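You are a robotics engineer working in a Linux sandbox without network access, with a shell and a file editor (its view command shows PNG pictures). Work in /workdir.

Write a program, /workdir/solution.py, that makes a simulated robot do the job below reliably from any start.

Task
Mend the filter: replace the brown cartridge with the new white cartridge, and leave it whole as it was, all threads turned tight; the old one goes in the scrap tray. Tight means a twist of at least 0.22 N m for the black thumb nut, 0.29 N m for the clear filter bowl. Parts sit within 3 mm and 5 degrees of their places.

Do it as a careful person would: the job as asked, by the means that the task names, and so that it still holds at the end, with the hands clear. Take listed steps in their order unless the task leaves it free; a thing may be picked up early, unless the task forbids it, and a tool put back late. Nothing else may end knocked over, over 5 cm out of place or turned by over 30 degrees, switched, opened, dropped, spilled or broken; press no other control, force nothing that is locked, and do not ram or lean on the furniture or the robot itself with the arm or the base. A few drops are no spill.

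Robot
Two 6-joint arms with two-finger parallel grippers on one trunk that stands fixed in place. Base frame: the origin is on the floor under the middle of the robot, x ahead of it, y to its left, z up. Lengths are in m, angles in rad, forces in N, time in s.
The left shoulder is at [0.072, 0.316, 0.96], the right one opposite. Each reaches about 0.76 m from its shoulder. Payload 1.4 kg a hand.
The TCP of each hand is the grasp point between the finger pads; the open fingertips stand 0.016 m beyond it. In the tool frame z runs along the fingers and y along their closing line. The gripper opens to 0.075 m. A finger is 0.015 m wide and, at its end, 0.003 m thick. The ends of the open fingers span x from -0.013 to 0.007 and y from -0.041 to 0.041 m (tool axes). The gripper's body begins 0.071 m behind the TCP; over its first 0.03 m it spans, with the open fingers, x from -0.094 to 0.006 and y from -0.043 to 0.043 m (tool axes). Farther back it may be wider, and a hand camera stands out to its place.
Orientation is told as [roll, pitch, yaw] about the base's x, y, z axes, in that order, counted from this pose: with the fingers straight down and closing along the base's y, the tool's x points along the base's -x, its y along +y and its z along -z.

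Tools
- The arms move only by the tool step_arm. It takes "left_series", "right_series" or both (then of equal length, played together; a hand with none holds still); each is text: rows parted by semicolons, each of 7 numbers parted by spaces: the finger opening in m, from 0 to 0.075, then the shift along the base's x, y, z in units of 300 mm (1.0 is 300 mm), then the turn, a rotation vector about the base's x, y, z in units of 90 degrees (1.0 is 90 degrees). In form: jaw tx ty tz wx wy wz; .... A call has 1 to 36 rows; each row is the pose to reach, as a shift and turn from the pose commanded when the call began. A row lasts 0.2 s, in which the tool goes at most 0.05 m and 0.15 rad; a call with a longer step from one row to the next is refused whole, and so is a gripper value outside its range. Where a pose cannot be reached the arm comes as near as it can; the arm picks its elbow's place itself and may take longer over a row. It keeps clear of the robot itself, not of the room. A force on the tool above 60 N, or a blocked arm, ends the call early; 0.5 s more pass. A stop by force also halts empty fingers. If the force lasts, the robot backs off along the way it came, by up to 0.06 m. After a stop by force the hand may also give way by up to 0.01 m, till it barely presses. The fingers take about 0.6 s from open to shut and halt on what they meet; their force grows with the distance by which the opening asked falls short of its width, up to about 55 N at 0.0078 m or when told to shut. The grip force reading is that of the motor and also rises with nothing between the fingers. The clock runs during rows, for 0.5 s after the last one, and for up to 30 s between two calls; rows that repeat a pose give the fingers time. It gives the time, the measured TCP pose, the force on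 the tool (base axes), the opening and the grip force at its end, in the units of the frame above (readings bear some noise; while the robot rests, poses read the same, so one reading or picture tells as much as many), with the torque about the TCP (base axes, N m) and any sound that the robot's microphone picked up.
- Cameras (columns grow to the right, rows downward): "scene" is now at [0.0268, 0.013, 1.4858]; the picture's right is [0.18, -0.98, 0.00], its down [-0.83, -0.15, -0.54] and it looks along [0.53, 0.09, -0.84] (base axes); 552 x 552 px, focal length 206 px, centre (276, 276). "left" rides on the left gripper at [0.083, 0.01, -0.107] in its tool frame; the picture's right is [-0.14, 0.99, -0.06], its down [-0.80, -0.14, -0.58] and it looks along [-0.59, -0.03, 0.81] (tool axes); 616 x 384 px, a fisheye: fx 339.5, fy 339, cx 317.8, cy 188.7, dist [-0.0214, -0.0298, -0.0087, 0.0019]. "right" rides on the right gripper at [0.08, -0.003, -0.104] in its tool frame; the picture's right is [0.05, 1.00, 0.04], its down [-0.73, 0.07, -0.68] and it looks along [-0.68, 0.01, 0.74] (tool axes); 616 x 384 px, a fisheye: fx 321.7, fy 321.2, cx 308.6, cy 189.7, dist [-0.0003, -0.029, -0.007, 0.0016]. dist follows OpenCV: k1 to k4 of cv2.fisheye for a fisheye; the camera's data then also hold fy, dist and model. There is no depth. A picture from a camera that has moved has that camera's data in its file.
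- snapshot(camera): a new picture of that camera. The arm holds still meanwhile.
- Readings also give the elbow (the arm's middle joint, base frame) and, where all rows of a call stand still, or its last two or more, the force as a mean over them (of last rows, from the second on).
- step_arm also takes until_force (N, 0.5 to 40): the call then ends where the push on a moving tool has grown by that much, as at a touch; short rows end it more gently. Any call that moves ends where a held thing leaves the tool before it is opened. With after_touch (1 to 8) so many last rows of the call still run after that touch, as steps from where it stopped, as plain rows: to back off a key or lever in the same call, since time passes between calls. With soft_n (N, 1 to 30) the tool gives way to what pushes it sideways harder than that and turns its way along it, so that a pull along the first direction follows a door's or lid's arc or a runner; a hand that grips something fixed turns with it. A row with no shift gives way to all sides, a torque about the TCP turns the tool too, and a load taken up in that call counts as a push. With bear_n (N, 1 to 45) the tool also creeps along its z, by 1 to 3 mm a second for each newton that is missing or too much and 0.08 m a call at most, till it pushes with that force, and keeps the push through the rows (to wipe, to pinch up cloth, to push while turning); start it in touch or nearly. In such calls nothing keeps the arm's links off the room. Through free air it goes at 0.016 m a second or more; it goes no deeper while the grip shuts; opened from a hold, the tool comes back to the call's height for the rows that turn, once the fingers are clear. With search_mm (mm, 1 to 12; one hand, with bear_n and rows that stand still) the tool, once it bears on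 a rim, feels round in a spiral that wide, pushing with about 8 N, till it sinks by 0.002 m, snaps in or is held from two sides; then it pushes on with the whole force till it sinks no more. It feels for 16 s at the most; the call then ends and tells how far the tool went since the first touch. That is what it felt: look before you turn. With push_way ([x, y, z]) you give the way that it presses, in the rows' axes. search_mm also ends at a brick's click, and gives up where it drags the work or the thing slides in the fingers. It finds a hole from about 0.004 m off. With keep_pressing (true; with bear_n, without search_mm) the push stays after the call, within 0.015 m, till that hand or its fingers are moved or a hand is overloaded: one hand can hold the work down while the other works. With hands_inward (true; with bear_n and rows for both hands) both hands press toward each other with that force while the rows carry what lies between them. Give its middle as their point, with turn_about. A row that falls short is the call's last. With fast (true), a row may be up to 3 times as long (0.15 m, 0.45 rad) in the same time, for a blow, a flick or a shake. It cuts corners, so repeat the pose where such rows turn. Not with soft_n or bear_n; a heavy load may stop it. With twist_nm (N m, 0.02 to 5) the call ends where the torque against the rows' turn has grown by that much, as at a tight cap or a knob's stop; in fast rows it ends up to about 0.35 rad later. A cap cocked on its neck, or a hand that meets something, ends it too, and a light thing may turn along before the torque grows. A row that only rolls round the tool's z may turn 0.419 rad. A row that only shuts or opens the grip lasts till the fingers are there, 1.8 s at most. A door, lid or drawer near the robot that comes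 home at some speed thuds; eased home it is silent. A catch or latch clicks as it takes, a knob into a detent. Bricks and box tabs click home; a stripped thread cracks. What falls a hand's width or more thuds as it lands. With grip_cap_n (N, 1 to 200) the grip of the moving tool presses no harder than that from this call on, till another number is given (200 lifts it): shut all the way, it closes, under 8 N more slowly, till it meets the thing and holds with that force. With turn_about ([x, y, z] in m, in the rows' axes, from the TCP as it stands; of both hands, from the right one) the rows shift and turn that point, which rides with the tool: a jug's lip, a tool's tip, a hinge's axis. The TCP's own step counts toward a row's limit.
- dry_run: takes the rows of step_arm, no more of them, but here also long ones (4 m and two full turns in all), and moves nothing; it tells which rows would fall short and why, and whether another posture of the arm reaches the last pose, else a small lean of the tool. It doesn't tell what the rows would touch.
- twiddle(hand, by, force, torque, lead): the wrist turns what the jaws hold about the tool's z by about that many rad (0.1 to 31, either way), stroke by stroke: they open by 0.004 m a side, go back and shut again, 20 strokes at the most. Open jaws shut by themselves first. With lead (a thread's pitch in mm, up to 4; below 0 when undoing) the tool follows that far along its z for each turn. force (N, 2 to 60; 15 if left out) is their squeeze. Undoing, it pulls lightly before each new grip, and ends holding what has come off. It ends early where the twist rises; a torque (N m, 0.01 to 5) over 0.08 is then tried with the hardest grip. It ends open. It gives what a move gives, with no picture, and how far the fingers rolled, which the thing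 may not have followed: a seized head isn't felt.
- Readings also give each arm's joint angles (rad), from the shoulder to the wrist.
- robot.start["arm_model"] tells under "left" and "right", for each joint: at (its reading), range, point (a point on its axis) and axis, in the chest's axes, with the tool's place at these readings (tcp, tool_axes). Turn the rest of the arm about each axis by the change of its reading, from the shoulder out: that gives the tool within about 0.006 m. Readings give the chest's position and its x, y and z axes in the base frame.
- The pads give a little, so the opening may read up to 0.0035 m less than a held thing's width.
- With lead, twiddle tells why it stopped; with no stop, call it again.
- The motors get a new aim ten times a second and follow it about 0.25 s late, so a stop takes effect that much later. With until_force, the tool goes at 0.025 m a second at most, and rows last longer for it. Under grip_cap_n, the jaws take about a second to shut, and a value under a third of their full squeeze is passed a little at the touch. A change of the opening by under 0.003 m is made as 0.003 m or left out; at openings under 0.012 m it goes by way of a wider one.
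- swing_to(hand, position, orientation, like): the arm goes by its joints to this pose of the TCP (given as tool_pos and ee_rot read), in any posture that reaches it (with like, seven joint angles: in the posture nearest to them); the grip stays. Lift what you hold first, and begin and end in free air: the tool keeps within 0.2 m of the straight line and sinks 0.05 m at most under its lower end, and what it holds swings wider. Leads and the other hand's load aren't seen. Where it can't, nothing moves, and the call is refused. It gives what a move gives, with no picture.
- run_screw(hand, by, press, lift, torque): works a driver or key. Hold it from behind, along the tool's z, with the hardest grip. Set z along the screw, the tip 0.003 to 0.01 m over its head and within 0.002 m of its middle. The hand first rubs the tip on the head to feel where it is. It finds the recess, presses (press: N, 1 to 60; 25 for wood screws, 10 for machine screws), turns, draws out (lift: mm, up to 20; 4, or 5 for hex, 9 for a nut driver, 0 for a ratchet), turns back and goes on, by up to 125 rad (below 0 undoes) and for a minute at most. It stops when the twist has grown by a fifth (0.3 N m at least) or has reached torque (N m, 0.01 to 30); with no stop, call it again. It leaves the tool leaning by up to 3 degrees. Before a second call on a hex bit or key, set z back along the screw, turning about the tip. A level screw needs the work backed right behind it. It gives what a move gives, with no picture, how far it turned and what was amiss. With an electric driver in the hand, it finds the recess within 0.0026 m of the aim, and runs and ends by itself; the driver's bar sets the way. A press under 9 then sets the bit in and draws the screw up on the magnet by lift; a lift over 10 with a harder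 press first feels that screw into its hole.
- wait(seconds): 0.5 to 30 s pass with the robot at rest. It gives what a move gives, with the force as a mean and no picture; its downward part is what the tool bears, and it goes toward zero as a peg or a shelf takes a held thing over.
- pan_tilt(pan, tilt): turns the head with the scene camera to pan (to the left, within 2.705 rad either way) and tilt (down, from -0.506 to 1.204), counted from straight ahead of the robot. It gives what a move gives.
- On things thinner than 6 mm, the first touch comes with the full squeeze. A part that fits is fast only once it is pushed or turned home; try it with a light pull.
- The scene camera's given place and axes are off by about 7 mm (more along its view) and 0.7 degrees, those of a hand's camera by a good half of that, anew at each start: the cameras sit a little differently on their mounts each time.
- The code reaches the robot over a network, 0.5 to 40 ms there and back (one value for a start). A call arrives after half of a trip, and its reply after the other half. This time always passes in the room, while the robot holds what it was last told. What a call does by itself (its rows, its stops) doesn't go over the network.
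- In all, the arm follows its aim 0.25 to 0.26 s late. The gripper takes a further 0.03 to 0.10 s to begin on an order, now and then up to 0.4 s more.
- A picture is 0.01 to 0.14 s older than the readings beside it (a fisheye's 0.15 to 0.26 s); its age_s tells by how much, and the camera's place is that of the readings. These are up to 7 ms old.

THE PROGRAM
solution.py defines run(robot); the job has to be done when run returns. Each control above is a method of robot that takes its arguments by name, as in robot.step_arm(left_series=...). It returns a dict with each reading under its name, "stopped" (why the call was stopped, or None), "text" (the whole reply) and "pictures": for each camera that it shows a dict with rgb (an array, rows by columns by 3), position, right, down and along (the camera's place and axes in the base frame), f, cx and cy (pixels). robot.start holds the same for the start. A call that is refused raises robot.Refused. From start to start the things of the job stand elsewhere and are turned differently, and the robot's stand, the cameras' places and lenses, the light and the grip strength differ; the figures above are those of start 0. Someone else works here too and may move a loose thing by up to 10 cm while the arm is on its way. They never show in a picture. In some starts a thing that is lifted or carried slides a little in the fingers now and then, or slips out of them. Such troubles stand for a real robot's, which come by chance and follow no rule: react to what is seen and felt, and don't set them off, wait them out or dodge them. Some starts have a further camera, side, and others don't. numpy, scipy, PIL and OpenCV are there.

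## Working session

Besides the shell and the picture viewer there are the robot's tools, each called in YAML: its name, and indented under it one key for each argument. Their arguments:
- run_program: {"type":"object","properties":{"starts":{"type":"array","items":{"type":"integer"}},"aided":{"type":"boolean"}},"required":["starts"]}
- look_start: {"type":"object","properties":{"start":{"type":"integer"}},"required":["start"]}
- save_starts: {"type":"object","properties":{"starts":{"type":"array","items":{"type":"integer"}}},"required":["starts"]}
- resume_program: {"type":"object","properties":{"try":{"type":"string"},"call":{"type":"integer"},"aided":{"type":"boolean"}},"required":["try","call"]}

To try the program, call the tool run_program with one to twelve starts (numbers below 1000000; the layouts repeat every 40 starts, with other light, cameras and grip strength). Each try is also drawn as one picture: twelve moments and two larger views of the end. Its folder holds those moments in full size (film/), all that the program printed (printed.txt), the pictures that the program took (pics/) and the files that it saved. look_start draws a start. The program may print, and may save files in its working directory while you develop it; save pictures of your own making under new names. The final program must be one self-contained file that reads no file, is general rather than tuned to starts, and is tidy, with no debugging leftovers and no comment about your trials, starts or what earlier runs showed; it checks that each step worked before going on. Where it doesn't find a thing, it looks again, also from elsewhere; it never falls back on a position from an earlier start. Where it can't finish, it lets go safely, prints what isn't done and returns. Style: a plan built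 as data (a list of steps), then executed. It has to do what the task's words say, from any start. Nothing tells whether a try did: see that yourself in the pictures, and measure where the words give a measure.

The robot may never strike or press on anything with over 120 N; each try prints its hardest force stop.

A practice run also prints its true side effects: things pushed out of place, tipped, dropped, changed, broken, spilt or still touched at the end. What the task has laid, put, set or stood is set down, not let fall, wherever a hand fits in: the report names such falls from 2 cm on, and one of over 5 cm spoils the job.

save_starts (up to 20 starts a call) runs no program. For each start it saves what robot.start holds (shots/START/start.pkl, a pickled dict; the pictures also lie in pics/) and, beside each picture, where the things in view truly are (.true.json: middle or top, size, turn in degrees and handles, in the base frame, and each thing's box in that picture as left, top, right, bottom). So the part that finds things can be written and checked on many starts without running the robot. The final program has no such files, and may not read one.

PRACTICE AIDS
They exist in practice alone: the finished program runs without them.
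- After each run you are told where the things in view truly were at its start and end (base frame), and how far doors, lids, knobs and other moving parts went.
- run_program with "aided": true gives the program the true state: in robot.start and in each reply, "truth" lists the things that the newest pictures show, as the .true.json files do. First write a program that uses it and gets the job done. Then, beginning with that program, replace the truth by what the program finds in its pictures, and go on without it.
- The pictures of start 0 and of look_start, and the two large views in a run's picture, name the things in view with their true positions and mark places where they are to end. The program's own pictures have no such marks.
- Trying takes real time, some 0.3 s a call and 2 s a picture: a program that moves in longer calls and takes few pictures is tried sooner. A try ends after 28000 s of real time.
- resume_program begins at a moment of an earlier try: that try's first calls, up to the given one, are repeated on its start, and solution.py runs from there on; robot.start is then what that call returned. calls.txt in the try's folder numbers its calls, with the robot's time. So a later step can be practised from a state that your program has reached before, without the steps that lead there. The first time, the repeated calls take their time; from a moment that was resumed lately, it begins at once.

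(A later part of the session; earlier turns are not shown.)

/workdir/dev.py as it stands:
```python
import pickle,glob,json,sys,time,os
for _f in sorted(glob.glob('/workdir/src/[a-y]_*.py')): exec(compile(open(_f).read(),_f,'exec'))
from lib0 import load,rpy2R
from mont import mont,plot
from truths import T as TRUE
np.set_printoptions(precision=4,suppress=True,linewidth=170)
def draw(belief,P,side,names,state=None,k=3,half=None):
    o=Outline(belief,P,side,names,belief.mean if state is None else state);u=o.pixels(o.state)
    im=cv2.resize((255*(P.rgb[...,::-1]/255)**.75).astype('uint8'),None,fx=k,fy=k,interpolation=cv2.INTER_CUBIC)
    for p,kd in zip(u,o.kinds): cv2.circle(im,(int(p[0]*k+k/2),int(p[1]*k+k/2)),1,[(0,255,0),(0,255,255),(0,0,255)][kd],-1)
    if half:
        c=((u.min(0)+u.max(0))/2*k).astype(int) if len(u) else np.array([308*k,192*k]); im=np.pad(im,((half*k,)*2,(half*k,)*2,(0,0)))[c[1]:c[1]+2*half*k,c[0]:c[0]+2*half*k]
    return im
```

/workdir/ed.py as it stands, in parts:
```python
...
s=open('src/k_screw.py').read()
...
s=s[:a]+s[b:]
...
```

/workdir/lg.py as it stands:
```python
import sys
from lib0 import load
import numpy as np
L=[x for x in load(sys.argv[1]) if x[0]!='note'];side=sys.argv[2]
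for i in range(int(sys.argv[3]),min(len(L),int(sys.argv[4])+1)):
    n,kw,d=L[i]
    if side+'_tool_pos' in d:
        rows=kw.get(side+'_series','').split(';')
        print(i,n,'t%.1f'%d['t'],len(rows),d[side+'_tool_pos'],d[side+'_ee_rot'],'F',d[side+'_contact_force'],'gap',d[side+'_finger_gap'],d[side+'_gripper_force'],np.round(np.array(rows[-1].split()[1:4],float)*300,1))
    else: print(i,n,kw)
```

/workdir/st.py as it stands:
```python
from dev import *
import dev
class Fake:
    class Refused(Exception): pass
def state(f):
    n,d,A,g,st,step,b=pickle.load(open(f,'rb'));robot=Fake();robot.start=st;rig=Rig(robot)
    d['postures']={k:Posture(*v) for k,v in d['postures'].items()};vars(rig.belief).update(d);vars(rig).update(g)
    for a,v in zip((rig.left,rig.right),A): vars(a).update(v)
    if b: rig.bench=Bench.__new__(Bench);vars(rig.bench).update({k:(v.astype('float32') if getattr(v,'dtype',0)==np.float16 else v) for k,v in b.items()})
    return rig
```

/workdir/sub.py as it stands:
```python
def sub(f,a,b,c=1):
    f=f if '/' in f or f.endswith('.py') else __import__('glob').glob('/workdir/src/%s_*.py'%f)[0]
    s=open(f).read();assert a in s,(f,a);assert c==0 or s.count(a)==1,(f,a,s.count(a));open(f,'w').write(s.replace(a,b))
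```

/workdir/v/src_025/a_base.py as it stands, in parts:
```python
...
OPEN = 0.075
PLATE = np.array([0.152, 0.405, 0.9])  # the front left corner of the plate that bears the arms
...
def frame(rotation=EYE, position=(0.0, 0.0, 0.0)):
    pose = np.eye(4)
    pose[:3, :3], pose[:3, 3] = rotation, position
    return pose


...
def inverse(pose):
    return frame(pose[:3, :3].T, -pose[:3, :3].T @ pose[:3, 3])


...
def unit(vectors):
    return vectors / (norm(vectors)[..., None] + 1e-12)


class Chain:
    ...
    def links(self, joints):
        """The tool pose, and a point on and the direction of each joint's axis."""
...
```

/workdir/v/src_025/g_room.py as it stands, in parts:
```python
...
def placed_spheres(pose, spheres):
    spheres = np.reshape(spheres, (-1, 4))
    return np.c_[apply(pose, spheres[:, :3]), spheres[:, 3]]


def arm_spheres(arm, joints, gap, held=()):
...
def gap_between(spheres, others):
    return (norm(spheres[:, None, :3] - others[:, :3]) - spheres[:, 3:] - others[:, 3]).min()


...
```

View /workdir/v/a.png

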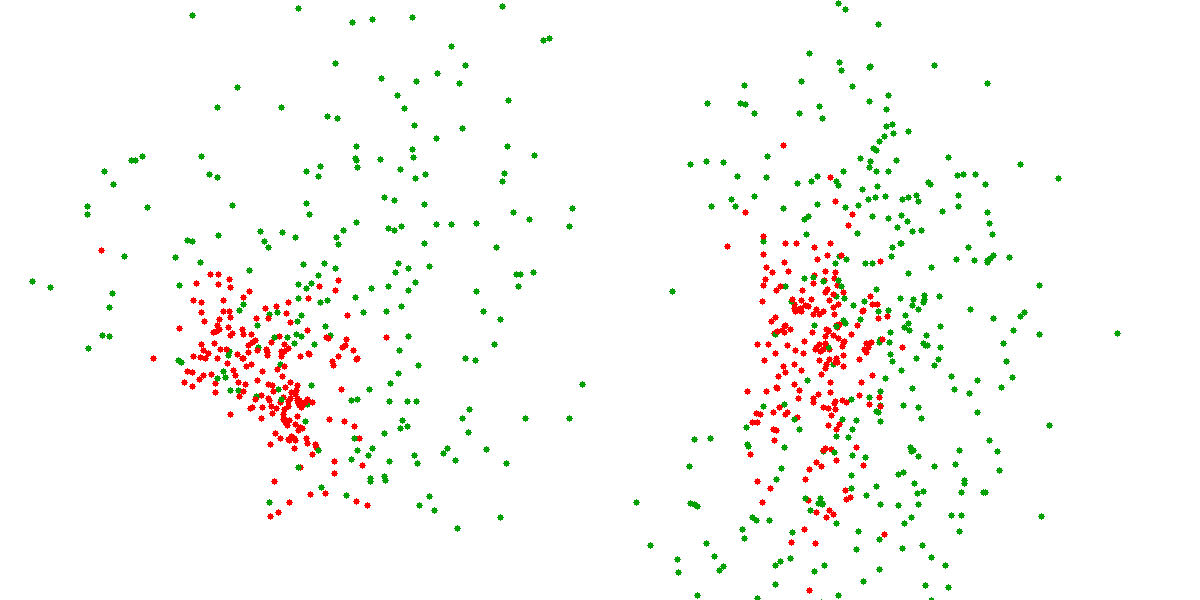

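```bash
cd /workdir && cat > q4.py <<'E'
from q3 import *
def frames(arm,j):
    P,pts,ax=arm.chain.links(j);F=[P]
    for o,a,b in((pts[4],ax[4],ax[3]),(pts[5],ax[5],ax[4]),(pts[3],ax[3],unit(pts[3]-pts[2])),(pts[2],ax[2],unit(pts[2]-pts[1]))):
        b=unit(b-a*(a@b));F.append(frame(np.array([a,b,np.cross(a,b)]).T,o))
    return F
A=[s for s in S if s[0]=='arm' and s[1]!='body']
sp=[(arm_spheres(L,s[2],OPEN),arm_spheres(R,s[3],OPEN)) for s in A];fr=[(frames(L,s[2]),frames(R,s[3])) for s in A]
g=np.array([gap_between(*x) for x in sp]);hit=np.array([s[1]=='arm' for s in A])
G=np.mgrid[-.2:.2:.0125,-.15:.15:.0125,-.25:.15:.0125].reshape(3,-1).T.astype('float32')
from scipy.spatial.distance import cdist
for k in range(5):
    cost=np.zeros((3,len(G)))
    for (a,b),(fa,fb),g0,h in zip(sp,fr,g,hit):
        if g0<-.005: continue
        o=np.vstack([placed_spheres(inverse(fa[k]),b),placed_spheres(inverse(fb[k]),a)]);d=(cdist(G,o[:,:3])-o[:,3]).min(1)
        for i,r in enumerate((.02,.035,.05)):
            e=np.minimum(g0,d-r)+.012;cost[i]+=np.abs(e) if h else np.maximum(-e,0)
    i,j=np.unravel_index(cost.argmin(),cost.shape);print(k,i,G[j],cost.min(),np.median(cost))
E
python q4.py
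```

```text
0 2 [-0.0375 -0.075  -0.175 ] 0.5632824491239934 2.0524859450541575
1 2 [-0.025  0.     0.   ] 0.39601526201483755 2.0524859450541575
2 1 [-0.025  -0.075   0.0125] 0.4607777540279764 2.0524859450541575
3 1 [0.     0.1125 0.0125] 0.6438041848396515 2.0524859450541575
4 0 [-0.2   -0.15   0.125] 1.0203044043659635 2.0524859450541575
```

```bash
cd /workdir && cat > q5.py <<'E'
from st import *
for s in (0,7,14):
  rig=state(f'runs/025_start{s}/s0.pkl')
  for a in(rig.left,rig.right):
    P,pts,ax=a.chain.links(np.array([0,0,1.57,1.57,1.57,0]));print(s,a.side,pts[2:].round(3).tolist(),ax[3:].round(2).tolist(),P[:3,3],P[:3,2])
E
python q5.py
```

```text
0 left [[0.08, 0.3, 1.224], [0.325, 0.3, 1.284], [0.365, 0.3, 1.21], [0.325, 0.3, 1.175]] [[-0.0, 1.0, 0.0], [1.0, 0.0, 0.0], [-0.0, 0.0, 1.0]] [0.2814 0.3    1.0437] [ 0.0015 -0.0007 -1.    ]
0 right [[0.08, -0.3, 1.224], [0.325, -0.3, 1.284], [0.365, -0.3, 1.21], [0.325, -0.3, 1.175]] [[-0.0, 1.0, 0.0], [-1.0, -0.0, -0.0], [0.0, 0.0, -1.0]] [ 0.2814 -0.2998  1.0437] [ 0.0016  0.0008 -1.    ]
7 left [[0.08, 0.3, 1.224], [0.325, 0.3, 1.284], [0.365, 0.3, 1.21], [0.325, 0.3, 1.175]] [[0.0, 1.0, 0.0], [1.0, -0.0, 0.0], [-0.0, 0.0, 1.0]] [0.2814 0.2999 1.0439] [ 0.0017 -0.0008 -1.    ]
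7 right [[0.08, -0.3, 1.224], [0.325, -0.3, 1.284], [0.365, -0.3, 1.21], [0.325, -0.3, 1.175]] [[0.0, 1.0, -0.0], [-1.0, 0.0, -0.0], [0.0, 0.0, -1.0]] [ 0.2815 -0.2998  1.0439] [ 0.0015  0.0008 -1.    ]
14 left [[0.08, 0.3, 1.224], [0.325, 0.3, 1.284], [0.365, 0.3, 1.21], [0.325, 0.3, 1.175]] [[0.0, 1.0, 0.0], [1.0, -0.0, 0.0], [-0.0, 0.0, 1.0]] [0.2814 0.2997 1.0439] [ 0.0016 -0.0009 -1.    ]
14 right [[0.08, -0.3, 1.224], [0.325, -0.3, 1.284], [0.365, -0.3, 1.21], [0.325, -0.3, 1.175]] [[-0.0, 1.0, 0.0], [-1.0, -0.0, -0.0], [0.0, 0.0, -1.0]] [ 0.2814 -0.2999  1.0438] [ 0.0017  0.0007 -1.    ]
```

```bash
cd /workdir && cat sub.py ed.py; python - <<'E'
from sub import sub
sub('g',"""    links = [(wrist + 0.055 * axes[4], wrist + 0.085 * axes[4], 2), (points[3], elbow, 6), (points[2], points[1], 6)]
""","""    outward = unit(axes[4] * (axes[4] @ (points[4] - points[5])))
    links = [(wrist + 0.055 * outward, wrist + 0.085 * outward, 2), (points[3], elbow, 6), (points[2], points[1], 6)]
""")
E
python q3.py | head -2; cat > q4.py <<'E'
from q3 import *
for k in('body','free'):
    r=[]
    for t,kk,j,_ in S:
        if t=='body' and kk==k:
            s=arm_spheres(L,j,OPEN);x,y,z,rad=s[:-14].T
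            own=np.vstack([s[-6:],[*L.chain.base,.05]])
            r.append([(np.maximum(np.maximum(x-PLATE[0],abs(y)-PLATE[1]),z-PLATE[2]+.01)-rad).min(),gap_between(s[:-14],s[-6:]),gap_between(s[:-14],own)])
    r=np.array(r)
    for c in([0],[0,1],[0,2]): print(k,c,np.percentile(r[:,c].min(1),[0,5,25,50,75,90,95,100]))
    if k=='body': print(r[np.argsort(-r.min(1))[:8]])
E
python q4.py
```

```text
def sub(f,a,b,c=1):
    f=f if '/' in f or f.endswith('.py') else __import__('glob').glob('/workdir/src/%s_*.py'%f)[0]
    s=open(f).read();assert a in s,(f,a);assert c==0 or s.count(a)==1,(f,a,s.count(a));open(f,'w').write(s.replace(a,b))
from sub import sub
sub('i','''    face(rig, arm, np.r_[rig.bench.tray, rig.belief.table], TRAY_VIEW)
    rig.bench.lay_tray(take_picture(rig, arm), rig.belief.table)
''','''    for _ in range(3):
        expected = rig.bench.tray
        face(rig, arm, np.r_[expected, rig.belief.table], TRAY_VIEW)
        rig.bench.lay_tray(take_picture(rig, arm), rig.belief.table)
        if norm(rig.bench.tray - expected) < 0.04:
            return
    raise Trouble("the views of the scrap tray do not agree")
''')
sub('g','''def park(rig, arm):
    if np.abs(arm.joints - PARKED).max() > 0.1:
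''','''def is_parked(arm):
    return np.abs(arm.joints - PARKED).max() < 0.1


def park(rig, arm):
    if not is_parked(arm):
''')
s=open('src/k_screw.py').read()
a=s.index('# length: from tight');b=s.index('SEATED =')
s=s[:a]+s[b:]
s=s.replace('''does not give
''','''does not give
NEARLY_HOME = 0.004  # a part that stops higher over its seat has not run down its thread
''',1)
a=s.index('def comes_off')
s=s[:a]+'''def height_over_head(belief, name):
    return (belief.point(name) - belief.point("head"))[2] / belief.size


def comes_off(rig, name):
    """Try whether the gripped part follows the hand up."""
    belief, arm, start = rig.belief, rig.left, rig.left.pose
    rig.glide(arm, shifted(start, UP * 0.008), 0.004, rest=3)
    if arm.pose[2, 3] > start[2, 3] + 0.004:
        on_thread = belief.get(name)
        belief.put(name, "left", [-GRIP_LINE[0], 0, -GRIPS[name].height * belief.size, 0, 0, 0], GRIPPED + RAISED)
        top = SEATS[name] + THREADS[name].length
        if not missing(rig, arm, name) and height_over_head(belief, name) > top + 0.003:
            return True
        belief.put(name, "head", on_thread, RAISED)
    rig.glide(arm, hand_on(belief, name, belief.pose(name), yaw_of(start)), 0.004)
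    return False


def unscrew(rig, name):
    """Turn a part back, pulling lightly, till it is free in the hand."""
    belief, arm, thread = rig.belief, rig.left, THREADS[name]
    first, last = sweep(rig, belief.pose("head"))
    straddle(rig, arm, name, first)
    jaw = GRIPS[name].width * belief.size - 0.005
    for count in range(int(3.5 * np.pi * thread.length / thread.pitch / (last - first))):
        if count == 0 or twist(rig) < -SEATED:
            rise = stroke(rig, name, first, last, 0.0, 0.003, 3.0, 0.08)
        else:
            rise = stroke(rig, name, first, last, jaw, 0.003, 3.0)
        note_turn(belief, name, last - first)
        if rise > 0.0045 and comes_off(rig, name):
            return
        if count % 4 == 0:
            belief.loosen("head", NUDGED)
            check(rig, arm, "head")
    raise Trouble(f"the {TITLES[name]} does not come off")


def start_thread(rig, name):
    """Set a part squarely on its thread and give it a first turn."""
    belief, arm, thread = rig.belief, rig.left, THREADS[name]
    last, first = sweep(rig, belief.pose("head"))
    top = SEATS[name] + thread.length
    take(rig, arm, name, on_head(belief, top))
    if norm(belief.get(name)[3:5]) > 0.12 or abs(belief.get(name)[0] + GRIP_LINE[0]) > 0.008:
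        shift_part(rig, arm, name, frame(EYE, choose_parking(rig, arm, name)))  # for a straighter grip
        take(rig, arm, name, on_head(belief, top))
    clear = lift_needed(belief, name, belief.point("head")) / belief.size
    travel(rig, arm, carrying(arm, name, on_head(belief, clear), first - 0.2))
    check_grip(rig, arm, name, "head")
    if name == "bowl":
        centre_over_head(rig, arm, name, clear - 0.005, first - 0.2, 0.002)
    centre_over_head(rig, arm, name, top + 0.008, first, 0.0009)
    rig.glide(arm, carrying(arm, name, on_head(belief, top - 0.001), first), 0.003, -3 * PULL, rest=2)
    start, axis = arm.pose, belief.point("head")
    turning = [spun(start, axis, angle) for angle in np.linspace(0, last - first, 15)[1:]]
    rig.follow(arm, arm.path(turning), -4 * PULL, rest=3)
    belief.loosen("head", NUDGED / 3)
    belief.loosen(name, GRIPPED)
    check_from_both_sides(rig, arm, name, "head")
    if height_over_head(belief, name) > top + 0.0012:
        raise Trouble(f"the {TITLES[name]} has not sunk onto its thread")
    belief.put(name, "head", [0, 0, height_over_head(belief, name), 0, 0, 0], RAISED / 2)


def run_down(rig, name):
    """Turn a part down to its seat, in a grip so light that it slips there."""
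    belief, arm, thread = rig.belief, rig.left, THREADS[name]
    last, first = sweep(rig, belief.pose("head"))
    jaw = arm.gap - thread.squeeze
    for count in range(int(3 * np.pi * thread.length / thread.pitch / (first - last))):
        stroke(rig, name, first, last, jaw, thread.pitch * (last - first) / (2 * np.pi), -1.5 * (count < 3))
        note_turn(belief, name, last - first)
        if twist(rig) > SEATED:
            break
        if count % 4 == 3:
            check(rig, arm, "head")
    rig.relax(arm)
    rig.set_jaw(arm, GRIPS[name].opening)
    check_seat(rig, name)


def check_seat(rig, name):
    rig.belief.loosen("head", NUDGED)
    check_from_both_sides(rig, rig.left, "head", name)
    if thread_height(rig.belief, name) > NEARLY_HOME:
        raise Trouble(f"the {TITLES[name]} has not run down its thread")


def tighten(rig, name):
    """Turn a part on in the hardest grip, little by little, till its twist is well over what is asked."""
    belief, arm, thread = rig.belief, rig.left, THREADS[name]
    last, first = sweep(rig, belief.pose("head"))
    for _ in range(8):
        yaw = first - 0.03
        stroke(rig, name, first, yaw, 0.0, 0.0, 0.0)
        point, firm = belief.point(name, GRIPS[name].height), 0
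        while yaw > last and firm < 2:
            step = np.clip((thread.torque - twist(rig)) / 4, 0.025, 0.12)
            rig.follow(arm, arm.path([grip_pose(point, yaw - step)]), rest=2)
            yaw, firm = yaw - step, firm + 1 if twist(rig) > thread.torque else 0
        rig.relax(arm)
        note_turn(belief, name, yaw - first)
        belief.loosen("head", NUDGED)
        if firm == 2:
            return
        check(rig, arm, "head")
    raise Trouble(f"the {TITLES[name]} does not get tight")


'''
s=s.replace('''    return arm.pose[2, 3] - point[2]
''','''    if not holds_port(rig):
        raise Trouble("the head has slipped from the right hand")
    if arm.gap < GRIPS[name].width * rig.belief.size - 0.004:
        lose(rig, name)
        raise Trouble(f"the {TITLES[name]} is not between the fingers")
    return arm.pose[2, 3] - point[2]
''')
s=s.replace('''    by_give = clockwise * STIFFNESS[5] * (arm.aim - arm.joints)[5] - STIFFNESS[5] * arm.trail[5]
    return min(by_give, rig.reply["left_torque"][2] - 0.08)
''','''    torques = np.array([clockwise * STIFFNESS[5] * (arm.aim - arm.joints)[5], rig.reply["left_torque"][2]])
    friction = np.array([STIFFNESS[5] * arm.trail[5], 0.08])
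    return min(torques - np.clip(torques, -friction, friction), key=abs)
''')
open('src/k_screw.py','w').write(s)
sub('h','''GRIP_LINE =''','''# length: from tight to free; squeeze: how far the fingers are told inside the part while it only has to run
Thread = namedtuple("Thread", "pitch length squeeze torque")
THREADS = {"nut": Thread(0.00125, 0.0078, 0.002, 0.52), "bowl": Thread(0.003, 0.009, 0.0009, 0.65)}
GRIP_LINE =''')

s=open('src/l_steps.py').read()
a=s.index('def bring_filter')
s=s[:a].replace('''    rig.call("pan_tilt", pan=0.0, tilt=1.05)
    rig.call("wait", seconds=0.5)
''','').replace('ROUGHLY + [0, 0, 0.003, 0, 0, 0]','ROUGHLY').replace('[0, 0, 0.001, 0, 0, 0]','RAISED / 2').replace('[0.0005, 0.0005, 0, 0, 0, 0]','NUDGED / 6')+'''def lay_out_work(rig):
    belief = rig.belief
    study(rig, rig.left)
    locate_tray(rig, rig.left)
    rig.station = choose_station(rig)
    wanted = heading(rig.station[:3, 0])  # either port will do, so the head's x is taken along the nearer one
    belief.mean[belief.slots["head"][5]] = wanted + wrapped(belief.get("head")[5] - wanted, np.pi)


def stands_at(belief, goal, shift, angle):
    way = offset(belief.pose("head"), goal)
    return belief.parents["head"] == "table" and norm(way[:2]) < shift and norm(way[3:]) < angle


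def move_filter(rig, goal):
    recover(rig, rig.left, "head")
    if not stands_at(rig.belief, goal, 0.005, 0.05):
        shift_part(rig, rig.left, "head", goal)
    if not stands_at(rig.belief, goal, 0.012, 0.1):
        raise Trouble("the filter has come down beside its place")


def bring_filter(rig):
    move_filter(rig, rig.station)
    study(rig, rig.left)


def return_filter(rig):
    move_filter(rig, rig.belief.home if rig.belief.get("home").any() else rig.station)


def hold_head(rig):
    belief, arm = rig.belief, rig.right

    def hand(distance):
        return backed(port_pose(rig, belief.pose("head")), distance)

    if holds_port(rig):
        way = offset(arm.pose, hand(0.0))
        if norm(way[:3]) < 0.007 and norm(way[3:]) < 0.17:
            return
        let_go_of_head(rig)
    if not rig.left.part:
        park(rig, rig.left)
    if arm.pictures < 4 or "head" in rig.lost:
        study(rig, arm)
    travel(rig, arm, hand(0.08))
    check(rig, arm, "head")
    if norm(offset(arm.pose, hand(0.08))[:3]) > 0.025:
        raise Trouble("the filter has moved")
    arm.jaw = PORT_OPENING
    rig.reach(arm, hand(0.03), 0.003, 0.015)
    check(rig, arm, "head")
    rig.reach(arm, hand(0.025), 0.0015)
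    rig.glide(arm, hand(0.0), 0.006, rest=3)
    rig.set_jaw(arm, 0.0)
    if arm.gap > 0.028 * belief.size:  # a fingertip has caught the port's hexagon
        rig.set_jaw(arm, PORT_OPENING)
        belief.loosen("head", NUDGED)
        check(rig, arm, "head")
        rig.glide(arm, shifted(hand(0.0), 0.003 * belief.pose("head")[:3, 0]), rest=3)
        rig.set_jaw(arm, 0.0)
    rig.relax(arm)
    belief.loosen("head", NUDGED)
    if not holds_port(rig):
        raise Trouble("the port is not between the fingers")
    check(rig, arm, "head")


def let_go_of_head(rig):
    release(rig, rig.right, PORT_OPENING)
    rig.belief.loosen("head", NUDGED)
    check(rig, rig.right, "head")
    rig.glide(rig.right, backed(rig.right.pose, 0.03))


def clear_hands(rig):
    if holds_port(rig):
        let_go_of_head(rig)
    for arm in (rig.left, rig.right):
        if arm.part:
            lay_down(rig, arm)
        park(rig, arm)


def take_off(rig, name):
    belief, arm = rig.belief, rig.left
    recover(rig, arm, "head")
    recover(rig, arm, name)
    if belief.parents[name] == "head":
        hold_head(rig)
        unscrew(rig, name)
    spot = choose_parking(rig, arm, name)
    if arm.part or norm(belief.point(name) - spot) > 0.025:
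        shift_part(rig, arm, name, frame(EYE, spot))


def in_tray(rig):
    return rig.belief.parents["old"] == "table" and look_up(rig.bench.from_tray, rig.belief.middle("old")) < -0.015


def scrap_cartridge(rig):
    belief, arm = rig.belief, rig.left
    recover(rig, arm, "head")
    locate_tray(rig, arm)
    if "old" in rig.lost and not arm.part:
        find(rig, arm, "old")
    if not in_tray(rig):
        recover(rig, arm, "old")
        goal = frame(EYE, [*rig.bench.tray, belief.table + TRAY_FLOOR])
        take(rig, arm, "old", goal)
        set_down(rig, arm, "old", goal, bring_over(rig, arm, "old", goal, TRAY_RIM + 0.01))
        locate_tray(rig, arm)
    if not in_tray(rig):
        raise Trouble("the brown cartridge is not in the scrap tray")


def feel_down_rod(rig, arm, height, yaw):
    """Let the white cartridge down to a height, trying a little to each side where it sticks."""
    belief = rig.belief
    for count in range(9):
        aside = 0.001 * np.sqrt(3 * count) * level(2.4 * count)
        if count:
            over = on_head(belief, height_over_head(belief, "new") + 0.006)
            rig.glide(arm, carrying(arm, "new", shifted(over, aside), yaw), 0.005)
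        rig.glide(arm, carrying(arm, "new", shifted(on_head(belief, height), aside), yaw), 0.005, rest=2)
        if height_over_head(belief, "new") < height + 0.004:
            return
    raise Trouble("the white cartridge sticks on the rod")


def fit_cartridge(rig):
    belief = rig.belief
    arm = next((each for each in (rig.left, rig.right) if each.part), nearer_arm(rig, belief.point("new")))
    park(rig, rig.other(arm))
    recover(rig, arm, "head")
    recover(rig, arm, "new")
    if belief.parents["new"] != "head":
        goal = on_head(belief, SEATS["new"])
        take(rig, arm, "new", goal)
        yaw = bring_over(rig, arm, "new", goal, lift_needed(belief, "new", goal[:3, 3]) + 0.005)
        face(rig, rig.other(arm), belief.point("head", 0.1), ROD_VIEW)
        check_grip(rig, arm, "new")
        check(rig, rig.other(arm), "head")
        centre_over_head(rig, arm, "new", ROD_TIP + 0.008, yaw, 0.0018)
        for height in (ROD_TIP - 0.009, ROD_TIP - 0.022, SEATS["new"] + 0.006):
            feel_down_rod(rig, arm, height, yaw)
        lower(rig, arm, "new", on_head(belief, SEATS["new"]), yaw)
        belief.put("new", "head", [0, 0, SEATS["new"], 0, 0, 0], NUDGED / 3)
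        belief.loosen("head", NUDGED / 3)
        release(rig, arm, GRIPS["new"].opening)
    check_from_both_sides(rig, arm, "head", "new")


def screw_on(rig, name):
    belief, arm = rig.belief, rig.left
    recover(rig, arm, "head")
    recover(rig, arm, name)
    hold_head(rig)
    if belief.parents[name] == "head" and thread_height(belief, name) > NEARLY_HOME:
        unscrew(rig, name)
    if belief.parents[name] == "head":
        straddle(rig, arm, name, sweep(rig, belief.pose("head"))[1])
        rig.set_jaw(arm, 0.0, GRIPS[name].force)
    else:
        start_thread(rig, name)
    run_down(rig, name)
    tighten(rig, name)
    release(rig, arm, GRIPS[name].opening)
    check_seat(rig, name)


Step = namedtuple("Step", "title action arguments", defaults=((),))

HANDS_AWAY = Step("take the hands away", clear_hands)
PLAN = [
    Step("look over the table", survey),
    Step("study the filter and choose a place to work", lay_out_work),
    Step("stand the filter where both hands reach it", bring_filter),
    Step("hold the filter's head", hold_head),
    Step("unscrew the bowl and set it aside", take_off, ("bowl",)),
    Step("unscrew the thumb nut and set it aside", take_off, ("nut",)),
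    Step("let go of the head", clear_hands),
    Step("put the brown cartridge in the scrap tray", scrap_cartridge),
    Step("put the white cartridge on the rod", fit_cartridge),
    Step("hold the head again", hold_head),
    Step("screw the thumb nut on tight", screw_on, ("nut",)),
    Step("screw the bowl on tight", screw_on, ("bowl",)),
    Step("let go of the mended filter", clear_hands),
    Step("stand the filter back in its place", return_filter),
    HANDS_AWAY,
]


'''
open('src/l_steps.py','w').write(s)
open('src/m_run.py','w').write('''# --------------------------------------------------------------------------
# Carrying out the plan
# --------------------------------------------------------------------------

TRIES = 6


def take_stock(rig):
    """After a trouble: see what the hands still hold, and get them clear of the work."""
    rig.call("wait", seconds=1.0)
    for arm in (rig.left, rig.right):
        name = arm.part
        if name and holds(arm, name):
            lift(rig, arm, name)
            rig.belief.loosen(name, 2 * SLID)
            rig.lost = rig.lost - {name} | set(missing(rig, arm, name))
        elif name:
            lose(rig, name)
            release(rig, arm, GRIPS[name].opening)
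        elif not is_parked(arm) and not (arm is rig.right and holds_port(rig)):
            release(rig, arm, max(arm.gap + 0.012, PORT_OPENING))


def attempt(rig, step):
    """Every step picks up from wherever a trouble has left it."""
    for count in range(TRIES):
        try:
            if count:
                take_stock(rig)
            step.action(rig, *step.arguments)
            return True
        except (Trouble, ValueError, IndexError, cv2.error) as trouble:
            print(f"Trying to {step.title}: {trouble}")
    return False


def give_up(rig, undone):
    attempt(rig, HANDS_AWAY)
    print("Not done:", "; ".join(step.title for step in undone if step is not HANDS_AWAY) or HANDS_AWAY.title)


''')
open('src/z_run.py','w').write('''def run(robot):
    rig = Rig(robot)
    for index, step in enumerate(PLAN):
        if not attempt(rig, step):
            give_up(rig, PLAN[index:])
            return
    print("The filter is mended.")
''')
sub('h','''ROD_TIP = 0.1137
''','''PORT_OPENING = 0.036
ROD_TIP = 0.1137
''')
sub('i','CLOSE_VIEW, TRAY_VIEW = (0.4, 0.55, 0.11), (0.0, 0.4, 0.21)','CLOSE_VIEW, TRAY_VIEW, ROD_VIEW = (0.4, 0.55, 0.11), (0.0, 0.4, 0.21), (-0.3, 0.7, 0.17)')

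s=open('trace.py').read()
a=s.index("@wrap('search')");b=s.index("@wrap('stroke')")
s=s[:a]+'''PIC=[None]
@wrap('take_picture')
def _(g,*a): PIC[0]=g(*a);return PIC[0]
@wrap('search')
def _(g,rig,arm,name):
    B=rig.belief;d=dump_belief(B);SC.clear();ok=g(rig,arm,name);RIG.robot.note(kind='search',n=RIG.robot.n,side=arm.side,name=name,belief=d)
    P('  search',arm.side[0],name,ok,len(SC),'first',SC[0],'top',*sorted(SC)[::-1][:4],B.parents[name],np.round(B.get(name),3),'||',tru([name]));overlay(B,PIC[0],arm.side,[name,*B.borne_by(name)],'search %s %s'%(name,max(SC)));return ok
def traced(step):
    def f(*a):
        try: step.action(*a)
        except Exception as e:
            P('TROUBLE',repr(e),'<'.join(x.name for x in traceback.extract_tb(e.__traceback__)[:0:-1] if x.name!='_'),'||',tru(TN))
            if not isinstance(e,Trouble): traceback.print_exc(file=sys.stdout)
            save(RIG,'x%d'%RIG.robot.n,PLAN.index(step));raise
    return step._replace(action=f)
'''+s[b:]
s=s.replace("'lower','comes_off'):","'lower','comes_off','take_stock','turn_up','lay_down','let_go_of_head','feel_down_rod'):")
a=s.index("        if 'attempt' in globals():");b=s.index("    save(rig,'s%d'%(i+1)")
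s=s[:a]+'''        if 'HOOK' in globals(): HOOK(rig,i)
        if not attempt(rig,traced(step)): P('GAVE UP');give_up(rig,PLAN[i:]);return
'''+s[b:]
open('trace.py','w').write(s)
sub('t6.py','choose_parking(rig,n)','choose_parking(rig,L,n)')
arm [-0.0456 -0.0317 -0.0254 -0.0192 -0.0137 -0.0091 -0.0072  0.0146]
free [-0.034  -0.0276 -0.0186 -0.0063  0.0112  0.0361  0.0556  0.1575]
body [0] [-0.0328 -0.0261 -0.0049  0.0083  0.0242  0.0504  0.0561  0.0757]
body [0, 1] [-0.0328 -0.0261 -0.0076 -0.0001  0.0058  0.0117  0.0135  0.0757]
body [0, 2] [-0.0328 -0.0261 -0.0076 -0.0004  0.0057  0.0117  0.0135  0.0757]
[[0.0757 0.1653 0.1653]
 [0.0165 0.0316 0.0316]
 [0.0164 0.0791 0.0791]
 [0.0146 0.0884 0.0884]
 [0.0145 0.0256 0.0256]
 [0.0145 0.0967 0.0823]
 [0.0141 0.0203 0.0203]
 [0.0141 0.1266 0.1136]]
free [0] [-0.0282 -0.0038  0.0413  0.0828  0.1308  0.1694  0.2086  0.3471]
free [0, 1] [-0.0282 -0.0052  0.0324  0.0716  0.1106  0.1554  0.1765  0.2236]
free [0, 2] [-0.0282 -0.0052  0.0324  0.0716  0.1106  0.1554  0.1765  0.2236]
```

```bash
cd /workdir && rm ed.py; sed -n '/^#117 /,/^#146 /p' runs/025_start0/out.txt | grep "look" | sed 's/  */ /g' | cut -c1-150; python lg.py runs/025_start0 left 137 146 | cut -c1-150; echo; sed -n '/^#14 /,/^#52 /p' runs/025_start31/out.txt | grep look| sed 's/  */ /g; s/old.*bowl\[[0-9.]*\]//' | cut -c1-170;  python lg.py runs/025_start31 left 26 50 | grep -v snap | cut -c1-140
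```

```text
#119 t278 look l bowl 0.44/12 0.50/13 [ 0.9 -1.3 -0.1] || bowl [0.412, 0.286, 0.835] y-160 t0
#122 t281 look l bowl 0.56/12 [0.2 0.1 0.0] || bowl [0.412, 0.286, 0.835] y-160 t0
#125 t286 look l bowl 0.12/221 0.14/225 FAIL [0.0 0.0 0.0] hand [ 3.3 0.9 -80.0 1.9 -1.0] head [ 0.2 1.7 128.7 7.5 8.6] || bowl [0.413, 0.287, 0.963] 
#128 t290 look l bowl 0.39/244 0.40/245 [ -9.0 -2.9 -35.1] hand [ 10.5 -1.3 -44.9 14.9 35.9] head [ 1.7 9.0 164.7 -31.0 14.9] || bowl [0.413, 0.287, 0
#129 t290 look l bowl 0.39/246 0.59/246 [ 9.5 1.1 -6.8] hand [ 3.9 -0.3 -38.2 13.7 -25.8] head [ 1.8 2.3 171.4 30.0 24.2] || bowl [0.413, 0.287, 0.964
#131 t295 look l bowl 0.65/247 [0.1 0.3 0.6] hand [ 3.5 -0.1 -38.8 11.1 -20.2] head [ 7.8 119.6 16.7 1.3 -4.6] || bowl [0.416, 0.404, 0.807] y-175 t1
#137 t302 look l bowl 0.64/235 [ 0.2 -0.1 -0.6] || bowl [0.418, 0.403, 0.79] y-175 t0
#139 t306 look l head 0.11/473 0.37/482 [ 7.2 -11.6 -1.2] old[-0.0 0.1] nut[104.0] || head [0.41, 0.274, 0.801] y-9 t5 | nut [0.406, 0.271, 0.856] y42
#146 t315 look l head 0.08/491 0.22/492 FAIL [0.0 0.0 0.0] old[-0.0 0.1] nut[104.0] || head [0.403, 0.263, 0.805] y-13 t15 | nut [0.393, 0.253, 0.858]
137 snapshot {'camera': 'left'}
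138 step_arm t305.7 16 [0.4168, 0.3036, 0.9112] [0.087, -0.012, 0.457] F [1.7, 3.9, -4.4] gap 0.0549 55.0 [ -12.6 -118.9   85.8]
139 snapshot {'camera': 'left'}
140 step_arm t308.0 5 [0.4128, 0.2896, 0.9112] [0.089, -0.014, 0.447] F [9.1, 5.2, 1.8] gap 0.0549 54.7 [ -7.8 -19.7 -10.2]
141 step_arm t309.3 4 [0.4124, 0.2893, 0.911] [0.091, -0.008, 0.45] F [2.5, 5.3, 3.9] gap 0.0549 55.4 [ -6.   -2.  -11.6]
142 step_arm t310.7 4 [0.4122, 0.2891, 0.9112] [0.091, -0.008, 0.45] F [3.3, 6.4, 2.0] gap 0.0549 54.6 [-1.  -2.   5.2]
143 step_arm t312.1 4 [0.412, 0.2888, 0.9109] [0.094, -0.012, 0.454] F [9.6, 5.7, 4.6] gap 0.0549 55.2 [-1.9 -1.5 -0.4]
144 step_arm t313.4 4 [0.4118, 0.2887, 0.9105] [0.096, -0.011, 0.459] F [6.2, 7.8, 5.4] gap 0.0549 55.3 [-2.8 -1.3 -5.8]
145 step_arm t314.8 4 [0.4116, 0.2887, 0.9105] [0.096, -0.011, 0.459] F [7.5, 6.4, 4.5] gap 0.0549 54.9 [-1.1 -0.5  5.3]
146 snapshot {'camera': 'left'}

#16 t30 look l head 0.60/433 [ 1.5 1.3 -1.5]  || head [0.192, 0.509, 0.796] y-95 t0 | nut [0.192, 0.509, 0.848] y168 t0 | bowl [0.192, 0.509, 0.821] y28 t0
#23 t41 look l head 0.59/516 [-0.7 0.1 1.6]  || head [0.192, 0.509, 0.796] y-95 t0 | nut [0.192, 0.509, 0.848] y168 t0 | bowl [0.192, 0.509, 0.821] y28 t0
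#37 t61 look l head 0.61/531 [0.8 0.6 0.1]  hand [ 13.3 6.7 -125.3 57.9 -42.3] head [ 0.0 0.0 0.0 -44.6 43.9] || head [0.191, 0.513, 0.829] y-103 t4 | nut [0.193, 0.515, 
#40 t71 look l head 0.64/531 [-0.1 -0.0 0.2]  hand [ 13.2 6.6 -125.5 57.5 -38.9] head [ 0.0 0.0 0.0 -39.7 74.1] || head [0.285, 0.091, 0.825] y-70 t4 | nut [0.288, 0.092,
#52 t89 look l head 0.62/408 [ 8.8 14.7 -1.7]  || head [0.278, 0.102, 0.796] y-73 t0 | nut [0.278, 0.102, 0.848] y-170 t0 | bowl [0.278, 0.102, 0.821] y50 t0
26 step_arm t46.0 5 [0.1871, 0.5176, 0.872] [-0.051, 0.065, -0.31] F [1.9, 2.2, 1.1] gap 0.075 0.1 [2.8 0.3 3.2]
27 step_arm t47.5 5 [0.186, 0.5166, 0.8707] [-0.054, 0.061, -0.304] F [1.8, 1.3, 1.5] gap 0.075 0.0 [-1.3  0.2 -0.6]
28 step_arm t49.0 5 [0.1876, 0.5163, 0.871] [-0.056, 0.058, -0.307] F [0.8, 3.7, 2.2] gap 0.075 0.0 [ 1.4 -1.6 -0.6]
29 step_arm t50.5 5 [0.1865, 0.5149, 0.8696] [-0.061, 0.056, -0.306] F [2.4, 3.9, 1.8] gap 0.075 0.1 [ 0.1 -0.7 -0.6]
30 step_arm t51.9 1 [0.1853, 0.5126, 0.8687] [-0.066, 0.058, -0.3] F [1.0, 0.4, 2.4] gap 0.0526 37.8 [0. 0. 0.]
31 step_arm t53.6 6 [0.1874, 0.523, 0.9102] [-0.124, 0.085, -0.464] F [-0.6, 0.4, -12.5] gap 0.0526 37.8 [-2.8 19.7 67.5]
32 step_arm t55.3 6 [0.1866, 0.5194, 0.9033] [-0.127, 0.073, -0.45] F [4.3, 5.0, -7.0] gap 0.0526 38.3 [ -2.  -11.3 -18.5]
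33 step_arm t56.9 5 [0.1868, 0.5191, 0.9029] [-0.127, 0.073, -0.452] F [5.0, 5.7, -6.6] gap 0.0526 37.7 [ 0.7 -0.6  0.1]
34 step_arm t58.4 5 [0.186, 0.5196, 0.9035] [-0.121, 0.072, -0.447] F [5.6, 5.7, -6.5] gap 0.0526 37.7 [-2.   1.3  0.4]
35 step_arm t59.9 5 [0.1865, 0.5185, 0.903] [-0.119, 0.073, -0.445] F [4.2, 5.1, -7.3] gap 0.0526 37.6 [ 1.  -0.5  0.4]
36 step_arm t61.4 5 [0.1855, 0.5189, 0.9031] [-0.119, 0.073, -0.44] F [4.7, 4.5, -7.5] gap 0.0526 37.8 [-2.   1.3  0.4]
38 step_arm t69.9 36 [0.2873, 0.0872, 0.9338] [-0.092, 0.115, 0.133] F [0.0, 0.6, -5.8] gap 0.0526 37.5 [ 103.3 -440.    22.5]
39 step_arm t71.4 5 [0.2794, 0.0925, 0.8988] [-0.079, 0.131, 0.134] F [-0.1, 0.8, -4.4] gap 0.0526 38.4 [ -8.6   6.5 -31.9]
41 step_arm t73.6 6 [0.2791, 0.0912, 0.8911] [-0.08, 0.12, 0.152] F [0.5, 1.6, -4.9] gap 0.0526 38.3 [-0.5 -0.7 -9.3]
42 step_arm t75.1 5 [0.2786, 0.0907, 0.8908] [-0.075, 0.117, 0.15] F [-0.2, 0.2, -6.3] gap 0.0526 38.1 [ 0.4 -1.2  0.6]
43 step_arm t76.7 5 [0.2792, 0.09, 0.891] [-0.076, 0.115, 0.154] F [2.3, 0.4, -5.6] gap 0.0526 37.8 [ 0.6 -0.9  0.5]
44 step_arm t78.2 5 [0.2797, 0.0905, 0.8906] [-0.077, 0.11, 0.15] F [2.8, -0.5, -5.4] gap 0.0526 37.4 [ 0.7 -0.8  0.4]
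45 step_arm t79.7 5 [0.2795, 0.09, 0.8905] [-0.073, 0.108, 0.153] F [3.4, 0.2, -5.8] gap 0.0526 38.4 [ 0.6 -0.8  0.3]
46 step_arm t81.2 5 [0.2784, 0.0893, 0.8901] [-0.072, 0.107, 0.15] F [0.9, 1.7, -6.6] gap 0.0526 37.7 [ 0.6 -0.7  0.2]
47 step_arm t83.4 8 [0.2805, 0.0893, 0.8841] [-0.075, 0.092, 0.147] F [1.5, 1.2, -3.9] gap 0.0526 37.6 [ -0.1   1.5 -11.3]
48 step_arm t85.3 7 [0.2792, 0.0889, 0.8778] [-0.07, 0.089, 0.149] F [0.7, 0.6, -4.4] gap 0.0526 38.1 [-0.3  0.2 -4.8]
49 step_arm t86.2 2 [0.277, 0.1056, 0.8855] [-0.075, 0.126, 0.021] F [-4.2, 2.4, -12.1] gap 0.0526 37.7 [-0.5 14.1 26. ]
50 step_arm t87.2 1 [0.274, 0.1003, 0.901] [-0.122, 0.143, -0.01] F [-0.1, -0.5, -3.4] gap 0.0745 0.0 [0. 0. 0.]
```

```bash
cd /workdir && sed -n '/^#343 /,/^#400 /p' runs/025_start1/out.txt | grep "look" | sed 's/  */ /g; s/new.*||/||/; s/| nut.*//' | cut -c1-150 | head -48
```

```text
(no output)
```

```bash
cd /workdir && cat > lk.sh <<'E'
# lk.sh RUN a b [pattern] [width]
awk -v a=$2 -v b=$3 '/^#/{n=substr($1,2)+0; if(n>=a&&n<=b)print}' runs/$1/out.txt | grep -- "${4:-look}" | sed 's/  */ /g; s/ | .*//; s/\[ /[/g; s/ look//' | cut -c1-${5:-150}
E
chmod +x lk.sh; ./lk.sh 025_start1 343 400 "look . bowl"; python lg.py runs/025_start1 left 350 380 | grep -v snap | sed 's/gap.*\[/[/' | cut -c1-140
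```

```text
#344 t760 l bowl 0.67/203 [-0.0 -0.0 0.0] hand [1.6 0.4 -77.3 1.9 -0.4] head [0.5 1.1 122.9 0.5 -0.0] || bowl [0.436, 0.038, 0.906] y-159 t0
#345 t760 r bowl 0.83/65 [-0.4 -0.1 -0.2] hand [1.5 0.4 -77.2 1.9 -0.1] head [-0.1 1.0 122.8 1.6 2.2] || bowl [0.436, 0.038, 0.906] y-159 t0
#350 t768 l bowl 0.59/142 [-0.1 -0.0 0.0] hand [1.3 0.4 -76.8 3.0 2.4] head [-0.1 0.4 50.2 0.8 5.1] || bowl [0.437, 0.037, 0.836] y-148 t0
#351 t768 r bowl 0.55/154 [-0.1 0.6 -0.6] hand [1.3 0.4 -76.9 4.2 2.2] head [1.5 0.1 51.7 0.0 2.7] || bowl [0.437, 0.037, 0.836] y-148 t0
#355 t773 l bowl 0.62/142 [-0.0 0.0 0.0] hand [1.3 0.4 -76.8 6.1 2.9] head [-0.0 0.5 47.8 0.7 0.6] || bowl [0.436, 0.039, 0.832] y-148 t0
#356 t773 r bowl 0.57/143 [-0.0 0.1 -0.1] hand [1.3 0.4 -76.8 6.3 3.0] head [0.5 2.1 48.2 3.2 0.9] || bowl [0.436, 0.039, 0.832] y-148 t0
#363 t782 l bowl 0.62/143 [-0.0 0.0 0.0] hand [1.3 0.4 -76.7 7.1 3.0] head [0.1 1.9 48.9 4.3 1.2] || bowl [0.436, 0.039, 0.832] y-148 t0
#364 t782 r bowl 0.56/144 [-0.0 -0.1 0.0] hand [1.3 0.4 -76.8 7.1 3.4] head [0.3 2.0 49.0 4.4 1.2] || bowl [0.436, 0.039, 0.832] y-148 t0
#371 t792 l bowl 0.59/143 [-0.0 0.0 0.0] hand [1.3 0.4 -76.8 7.5 3.1] head [0.7 1.3 48.9 3.7 0.3] || bowl [0.436, 0.039, 0.832] y-148 t0
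#372 t792 r bowl 0.58/144 [0.0 -0.0 0.0] hand [1.3 0.4 -76.8 7.6 3.4] head [1.1 1.8 49.2 4.0 0.0] || bowl [0.436, 0.039, 0.832] y-148 t0
#379 t802 l bowl 0.61/144 [-0.0 0.0 0.0] hand [1.3 0.4 -76.8 8.0 3.2] head [2.1 0.6 50.6 0.2 -4.4] || bowl [0.437, 0.038, 0.834] y-148 t0
#380 t802 r bowl 0.57/148 [0.0 -0.1 0.1] hand [1.3 0.4 -76.9 8.0 3.4] head [2.1 1.4 50.6 1.7 -3.3] || bowl [0.437, 0.038, 0.834] y-148 t0
#383 t807 l bowl 0.68/198 [-0.1 0.2 0.7] hand [1.7 0.4 -77.5 3.8 -2.7] head [1.9 1.7 125.5 5.6 -8.6] || bowl [0.437, 0.038, 0.91] y-148 t0
#385 t809 l bowl 0.68/198 [0.0 0.0 -0.1] hand [1.7 0.5 -77.4 4.4 -2.6] head [1.9 1.8 129.3 6.1 -8.6] || bowl [0.437, 0.038, 0.913] y-148 t0
#387 t811 l bowl 0.65/200 [-0.0 -0.0 0.1] hand [1.7 0.4 -77.5 4.2 -2.7] head [0.4 0.6 128.4 1.5 -3.6] || bowl [0.435, 0.039, 0.912] y-159 t0
#389 t813 l bowl 0.67/203 [-0.0 -0.0 0.0] hand [1.7 0.4 -77.5 4.0 -1.8] head [0.6 1.3 122.8 3.4 -1.9] || bowl [0.435, 0.038, 0.906] y-159 t0
#390 t813 r bowl 0.81/60 [-0.5 -0.0 -0.4] hand [1.5 0.4 -77.2 4.2 -0.6] head [-0.0 1.2 122.8 4.0 0.5] || bowl [0.435, 0.038, 0.906] y-159 t0
#393 t818 l bowl 0.59/146 [-0.1 -0.0 0.0] hand [1.4 0.4 -77.1 4.3 0.2] head [0.6 0.4 49.3 1.6 -0.5] || bowl [0.436, 0.038, 0.832] y-148 t0
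#394 t818 r bowl 0.59/150 [0.1 0.0 0.2] hand [1.4 0.4 -77.1 4.5 2.4] head [0.7 0.9 49.1 0.7 1.1] || bowl [0.436, 0.038, 0.832] y-148 t0
#397 t825 l bowl 0.56/134 [0.7 1.4 0.0] hand [0.6 1.9 -77.1 7.1 4.2] head [1.6 -2.9 41.3 -22.6 5.4] || bowl [0.434, 0.036, 0.823] y123 t1
#398 t825 r bowl 0.44/124 0.46/121 [0.3 -1.2 0.7] hand [0.6 1.9 -77.6 8.6 7.5] head [0.0 -0.0 40.1 -15.2 12.2] || bowl [0.434, 0.036, 0.823] y123 t1
352 step_arm t770.3 4 [0.4343, 0.0265, 0.8657] [-0.082, 0.031, 1.211] F [9.4, -3.6, -0.6] [-1.6 -0.6 13.5]
353 step_arm t771.6 4 [0.4344, 0.0285, 0.8664] [-0.087, 0.035, 1.215] F [9.4, -4.8, -0.5] [1.  0.6 2.1]
354 step_arm t773.0 4 [0.4335, 0.0266, 0.8648] [-0.087, 0.04, 1.213] F [-9.4, 4.9, -2.1] [ -0.6  -4.3 -16. ]
357 step_arm t775.7 4 [0.4339, 0.0256, 0.8668] [-0.091, 0.04, 1.211] F [-1.9, 2.6, -2.4] [ 2.8 -1.9 11.8]
358 step_arm t777.1 4 [0.4341, 0.0259, 0.8666] [-0.091, 0.04, 1.211] F [0.9, 0.2, -1.0] [-2.9  3.9 -4.3]
359 step_arm t778.4 4 [0.4319, 0.0273, 0.864] [-0.082, 0.037, 1.212] F [5.3, -2.7, 0.2] [-4.   2.5 -4.2]
360 step_arm t779.8 4 [0.4351, 0.025, 0.8677] [-0.096, 0.038, 1.211] F [-4.3, 3.3, -3.1] [ 8.3 -4.8  9.1]
361 step_arm t781.1 4 [0.4324, 0.0267, 0.8648] [-0.084, 0.038, 1.212] F [5.5, -3.2, 0.8] [-7.4  4.5 -8. ]
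362 step_arm t782.5 4 [0.4338, 0.0265, 0.8672] [-0.091, 0.038, 1.211] F [0.1, 0.0, -3.9] [ 9.2 -5.3 20.2]
365 step_arm t785.3 4 [0.4352, 0.0251, 0.8664] [-0.096, 0.04, 1.211] F [1.9, -0.1, -1.0] [ -3.    1.6 -15.4]
366 step_arm t786.6 4 [0.4349, 0.0262, 0.8671] [-0.094, 0.04, 1.211] F [4.6, -2.2, -2.1] [-2.9  1.8 11. ]
367 step_arm t788.0 4 [0.4332, 0.0261, 0.866] [-0.089, 0.039, 1.215] F [-0.3, 0.2, -1.6] [ -2.7  -0.2 -11.4]
368 step_arm t789.3 4 [0.4343, 0.0266, 0.8671] [-0.091, 0.04, 1.217] F [3.9, -2.7, -2.4] [ 4.6 -0.5 12.1]
369 step_arm t790.7 4 [0.4343, 0.0263, 0.866] [-0.091, 0.038, 1.215] F [1.7, -1.1, -0.7] [ -1.7   1.2 -11.5]
370 step_arm t792.0 4 [0.4341, 0.0264, 0.8677] [-0.091, 0.038, 1.215] F [4.3, -2.4, -3.5] [-0.2  0.2 11.5]
373 step_arm t794.9 4 [0.4339, 0.0255, 0.8666] [-0.091, 0.04, 1.213] F [5.8, -2.5, 0.4] [ -2.9  -1.5 -15.2]
374 step_arm t796.3 4 [0.4324, 0.0273, 0.8691] [-0.091, 0.038, 1.215] F [9.2, -6.0, -0.7] [ 0.7  1.8 11.1]
375 step_arm t797.6 4 [0.435, 0.0258, 0.8673] [-0.096, 0.04, 1.215] F [-8.2, 4.5, -0.5] [  5.4  -3.  -16.2]
376 step_arm t799.0 4 [0.4345, 0.0252, 0.8684] [-0.096, 0.04, 1.213] F [3.4, -0.6, -0.5] [-6.8  2.1  7. ]
377 step_arm t800.3 4 [0.4346, 0.026, 0.8677] [-0.094, 0.04, 1.215] F [2.6, -0.3, 1.1] [-0.4  2.5 -3.5]
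378 step_arm t801.7 4 [0.4347, 0.0262, 0.8676] [-0.094, 0.04, 1.216] F [4.5, -3.0, 1.0] [-0.3  0.3 -0.3]
```

```bash
cd /workdir && ./lk.sh 025_start31 233 308 "look" 170; ./lk.sh 025_start31 140 160 "look\|let_go" 130
```

```text
#235 t449 l head 0.67/382 [-1.8 -0.4 -0.1] old[-0.0 0.3] || head [0.288, 0.077, 0.796] y-60 t0
#242 t460 l head 0.65/494 [1.5 -1.2 1.2] old[-0.0 0.3] || head [0.288, 0.077, 0.796] y-60 t0
#256 t482 l old 0.23/213 0.32/209 FAIL [0.0 0.0 0.0] hand [-11.1 -0.9 -67.1 5.3 73.4] head [14.3 -12.1 135.1 -39.9 -40.5] || old [0.296, 0.069, 0.905] y-40 t14
#258 t484 l old 0.77/211 [6.3 1.0 -1.5] hand [-25.4 -0.3 -63.9 -9.2 366.3] head [4.7 -1.4 136.5 160.3 173.1] || old [0.296, 0.069, 0.905] y-39 t14
#267 t500 l old 0.78/205 [0.4 -0.0 -0.5] hand [-25.9 -0.4 -63.3 -9.3 370.1] head [4.7 171.7 189.7 -65.1 -187.0] || old [0.285, 0.249, 0.96] y-7 t12
#269 t503 l old 0.79/208 [0.0 0.0 -0.1] hand [-25.9 -0.3 -63.2 -9.3 371.7] head [45.0 160.9 61.3 -1.8 -29.7] || old [0.33, 0.238, 0.833] y-7 t2
#284 t526 l old 0.71/204 [-0.1 0.1 0.1] hand [-25.8 -0.2 -63.3 -8.0 369.3] head [32.6 164.0 46.4 -10.5 -30.0] || old [0.317, 0.242, 0.819] y-6 t2
#293 t539 l old 0.77/210 [0.2 -0.0 -0.2] hand [-26.0 -0.2 -63.1 -7.9 370.8] head [-23.8 183.0 151.4 -32.4 -72.0] || old [0.26, 0.259, 0.921] y-5 t5
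#295 t542 l old 0.76/209 [-0.1 -0.0 0.0] hand [-25.9 -0.2 -63.1 -8.1 369.3] head [5.1 170.2 49.9 -31.2 43.5] || old [0.291, 0.246, 0.821] y-41 t2
#306 t557 l old 0.54/166 0.53/170 [9.6 -11.6 0.2] || old [0.269, 0.252, 0.773] y-40 t0
#141 t257 l bowl 0.65/186 [0.1 0.0 0.3] hand [2.7 -1.0 -74.4 -6.1 -4.2] head [14.0 -8.7 124.6 -152.0 -65.6] || bowl [0.302, 0.08, 
#143 t265 l bowl 0.65/193 [0.1 0.1 0.1] hand [2.7 -1.0 -74.5 -8.2 -6.2] head [158.8 106.3 9.7 50.1 11.2] || bowl [0.448, 0.184, 0.
#149 t271 l bowl 0.66/162 [-4.4 -1.0 -2.4] || bowl [0.455, 0.181, 0.788] y82 t0
#153 t275 r head 0.74/322 [-4.1 -2.0 -2.9] old[0.1 0.4] nut[104.4] || head [0.293, 0.074, 0.796] y-61 t0
#154 t276 let_go_of_head -> None
#157 t281 r head 0.74/270 [0.2 -0.3 -0.2] old[0.0 0.4] nut[104.4] || head [0.293, 0.074, 0.796] y-61 t0
#159 t283 r head 0.72/388 [0.3 0.0 -0.0] old[0.0 0.3] nut[104.5] || head [0.293, 0.074, 0.796] y-61 t0
```

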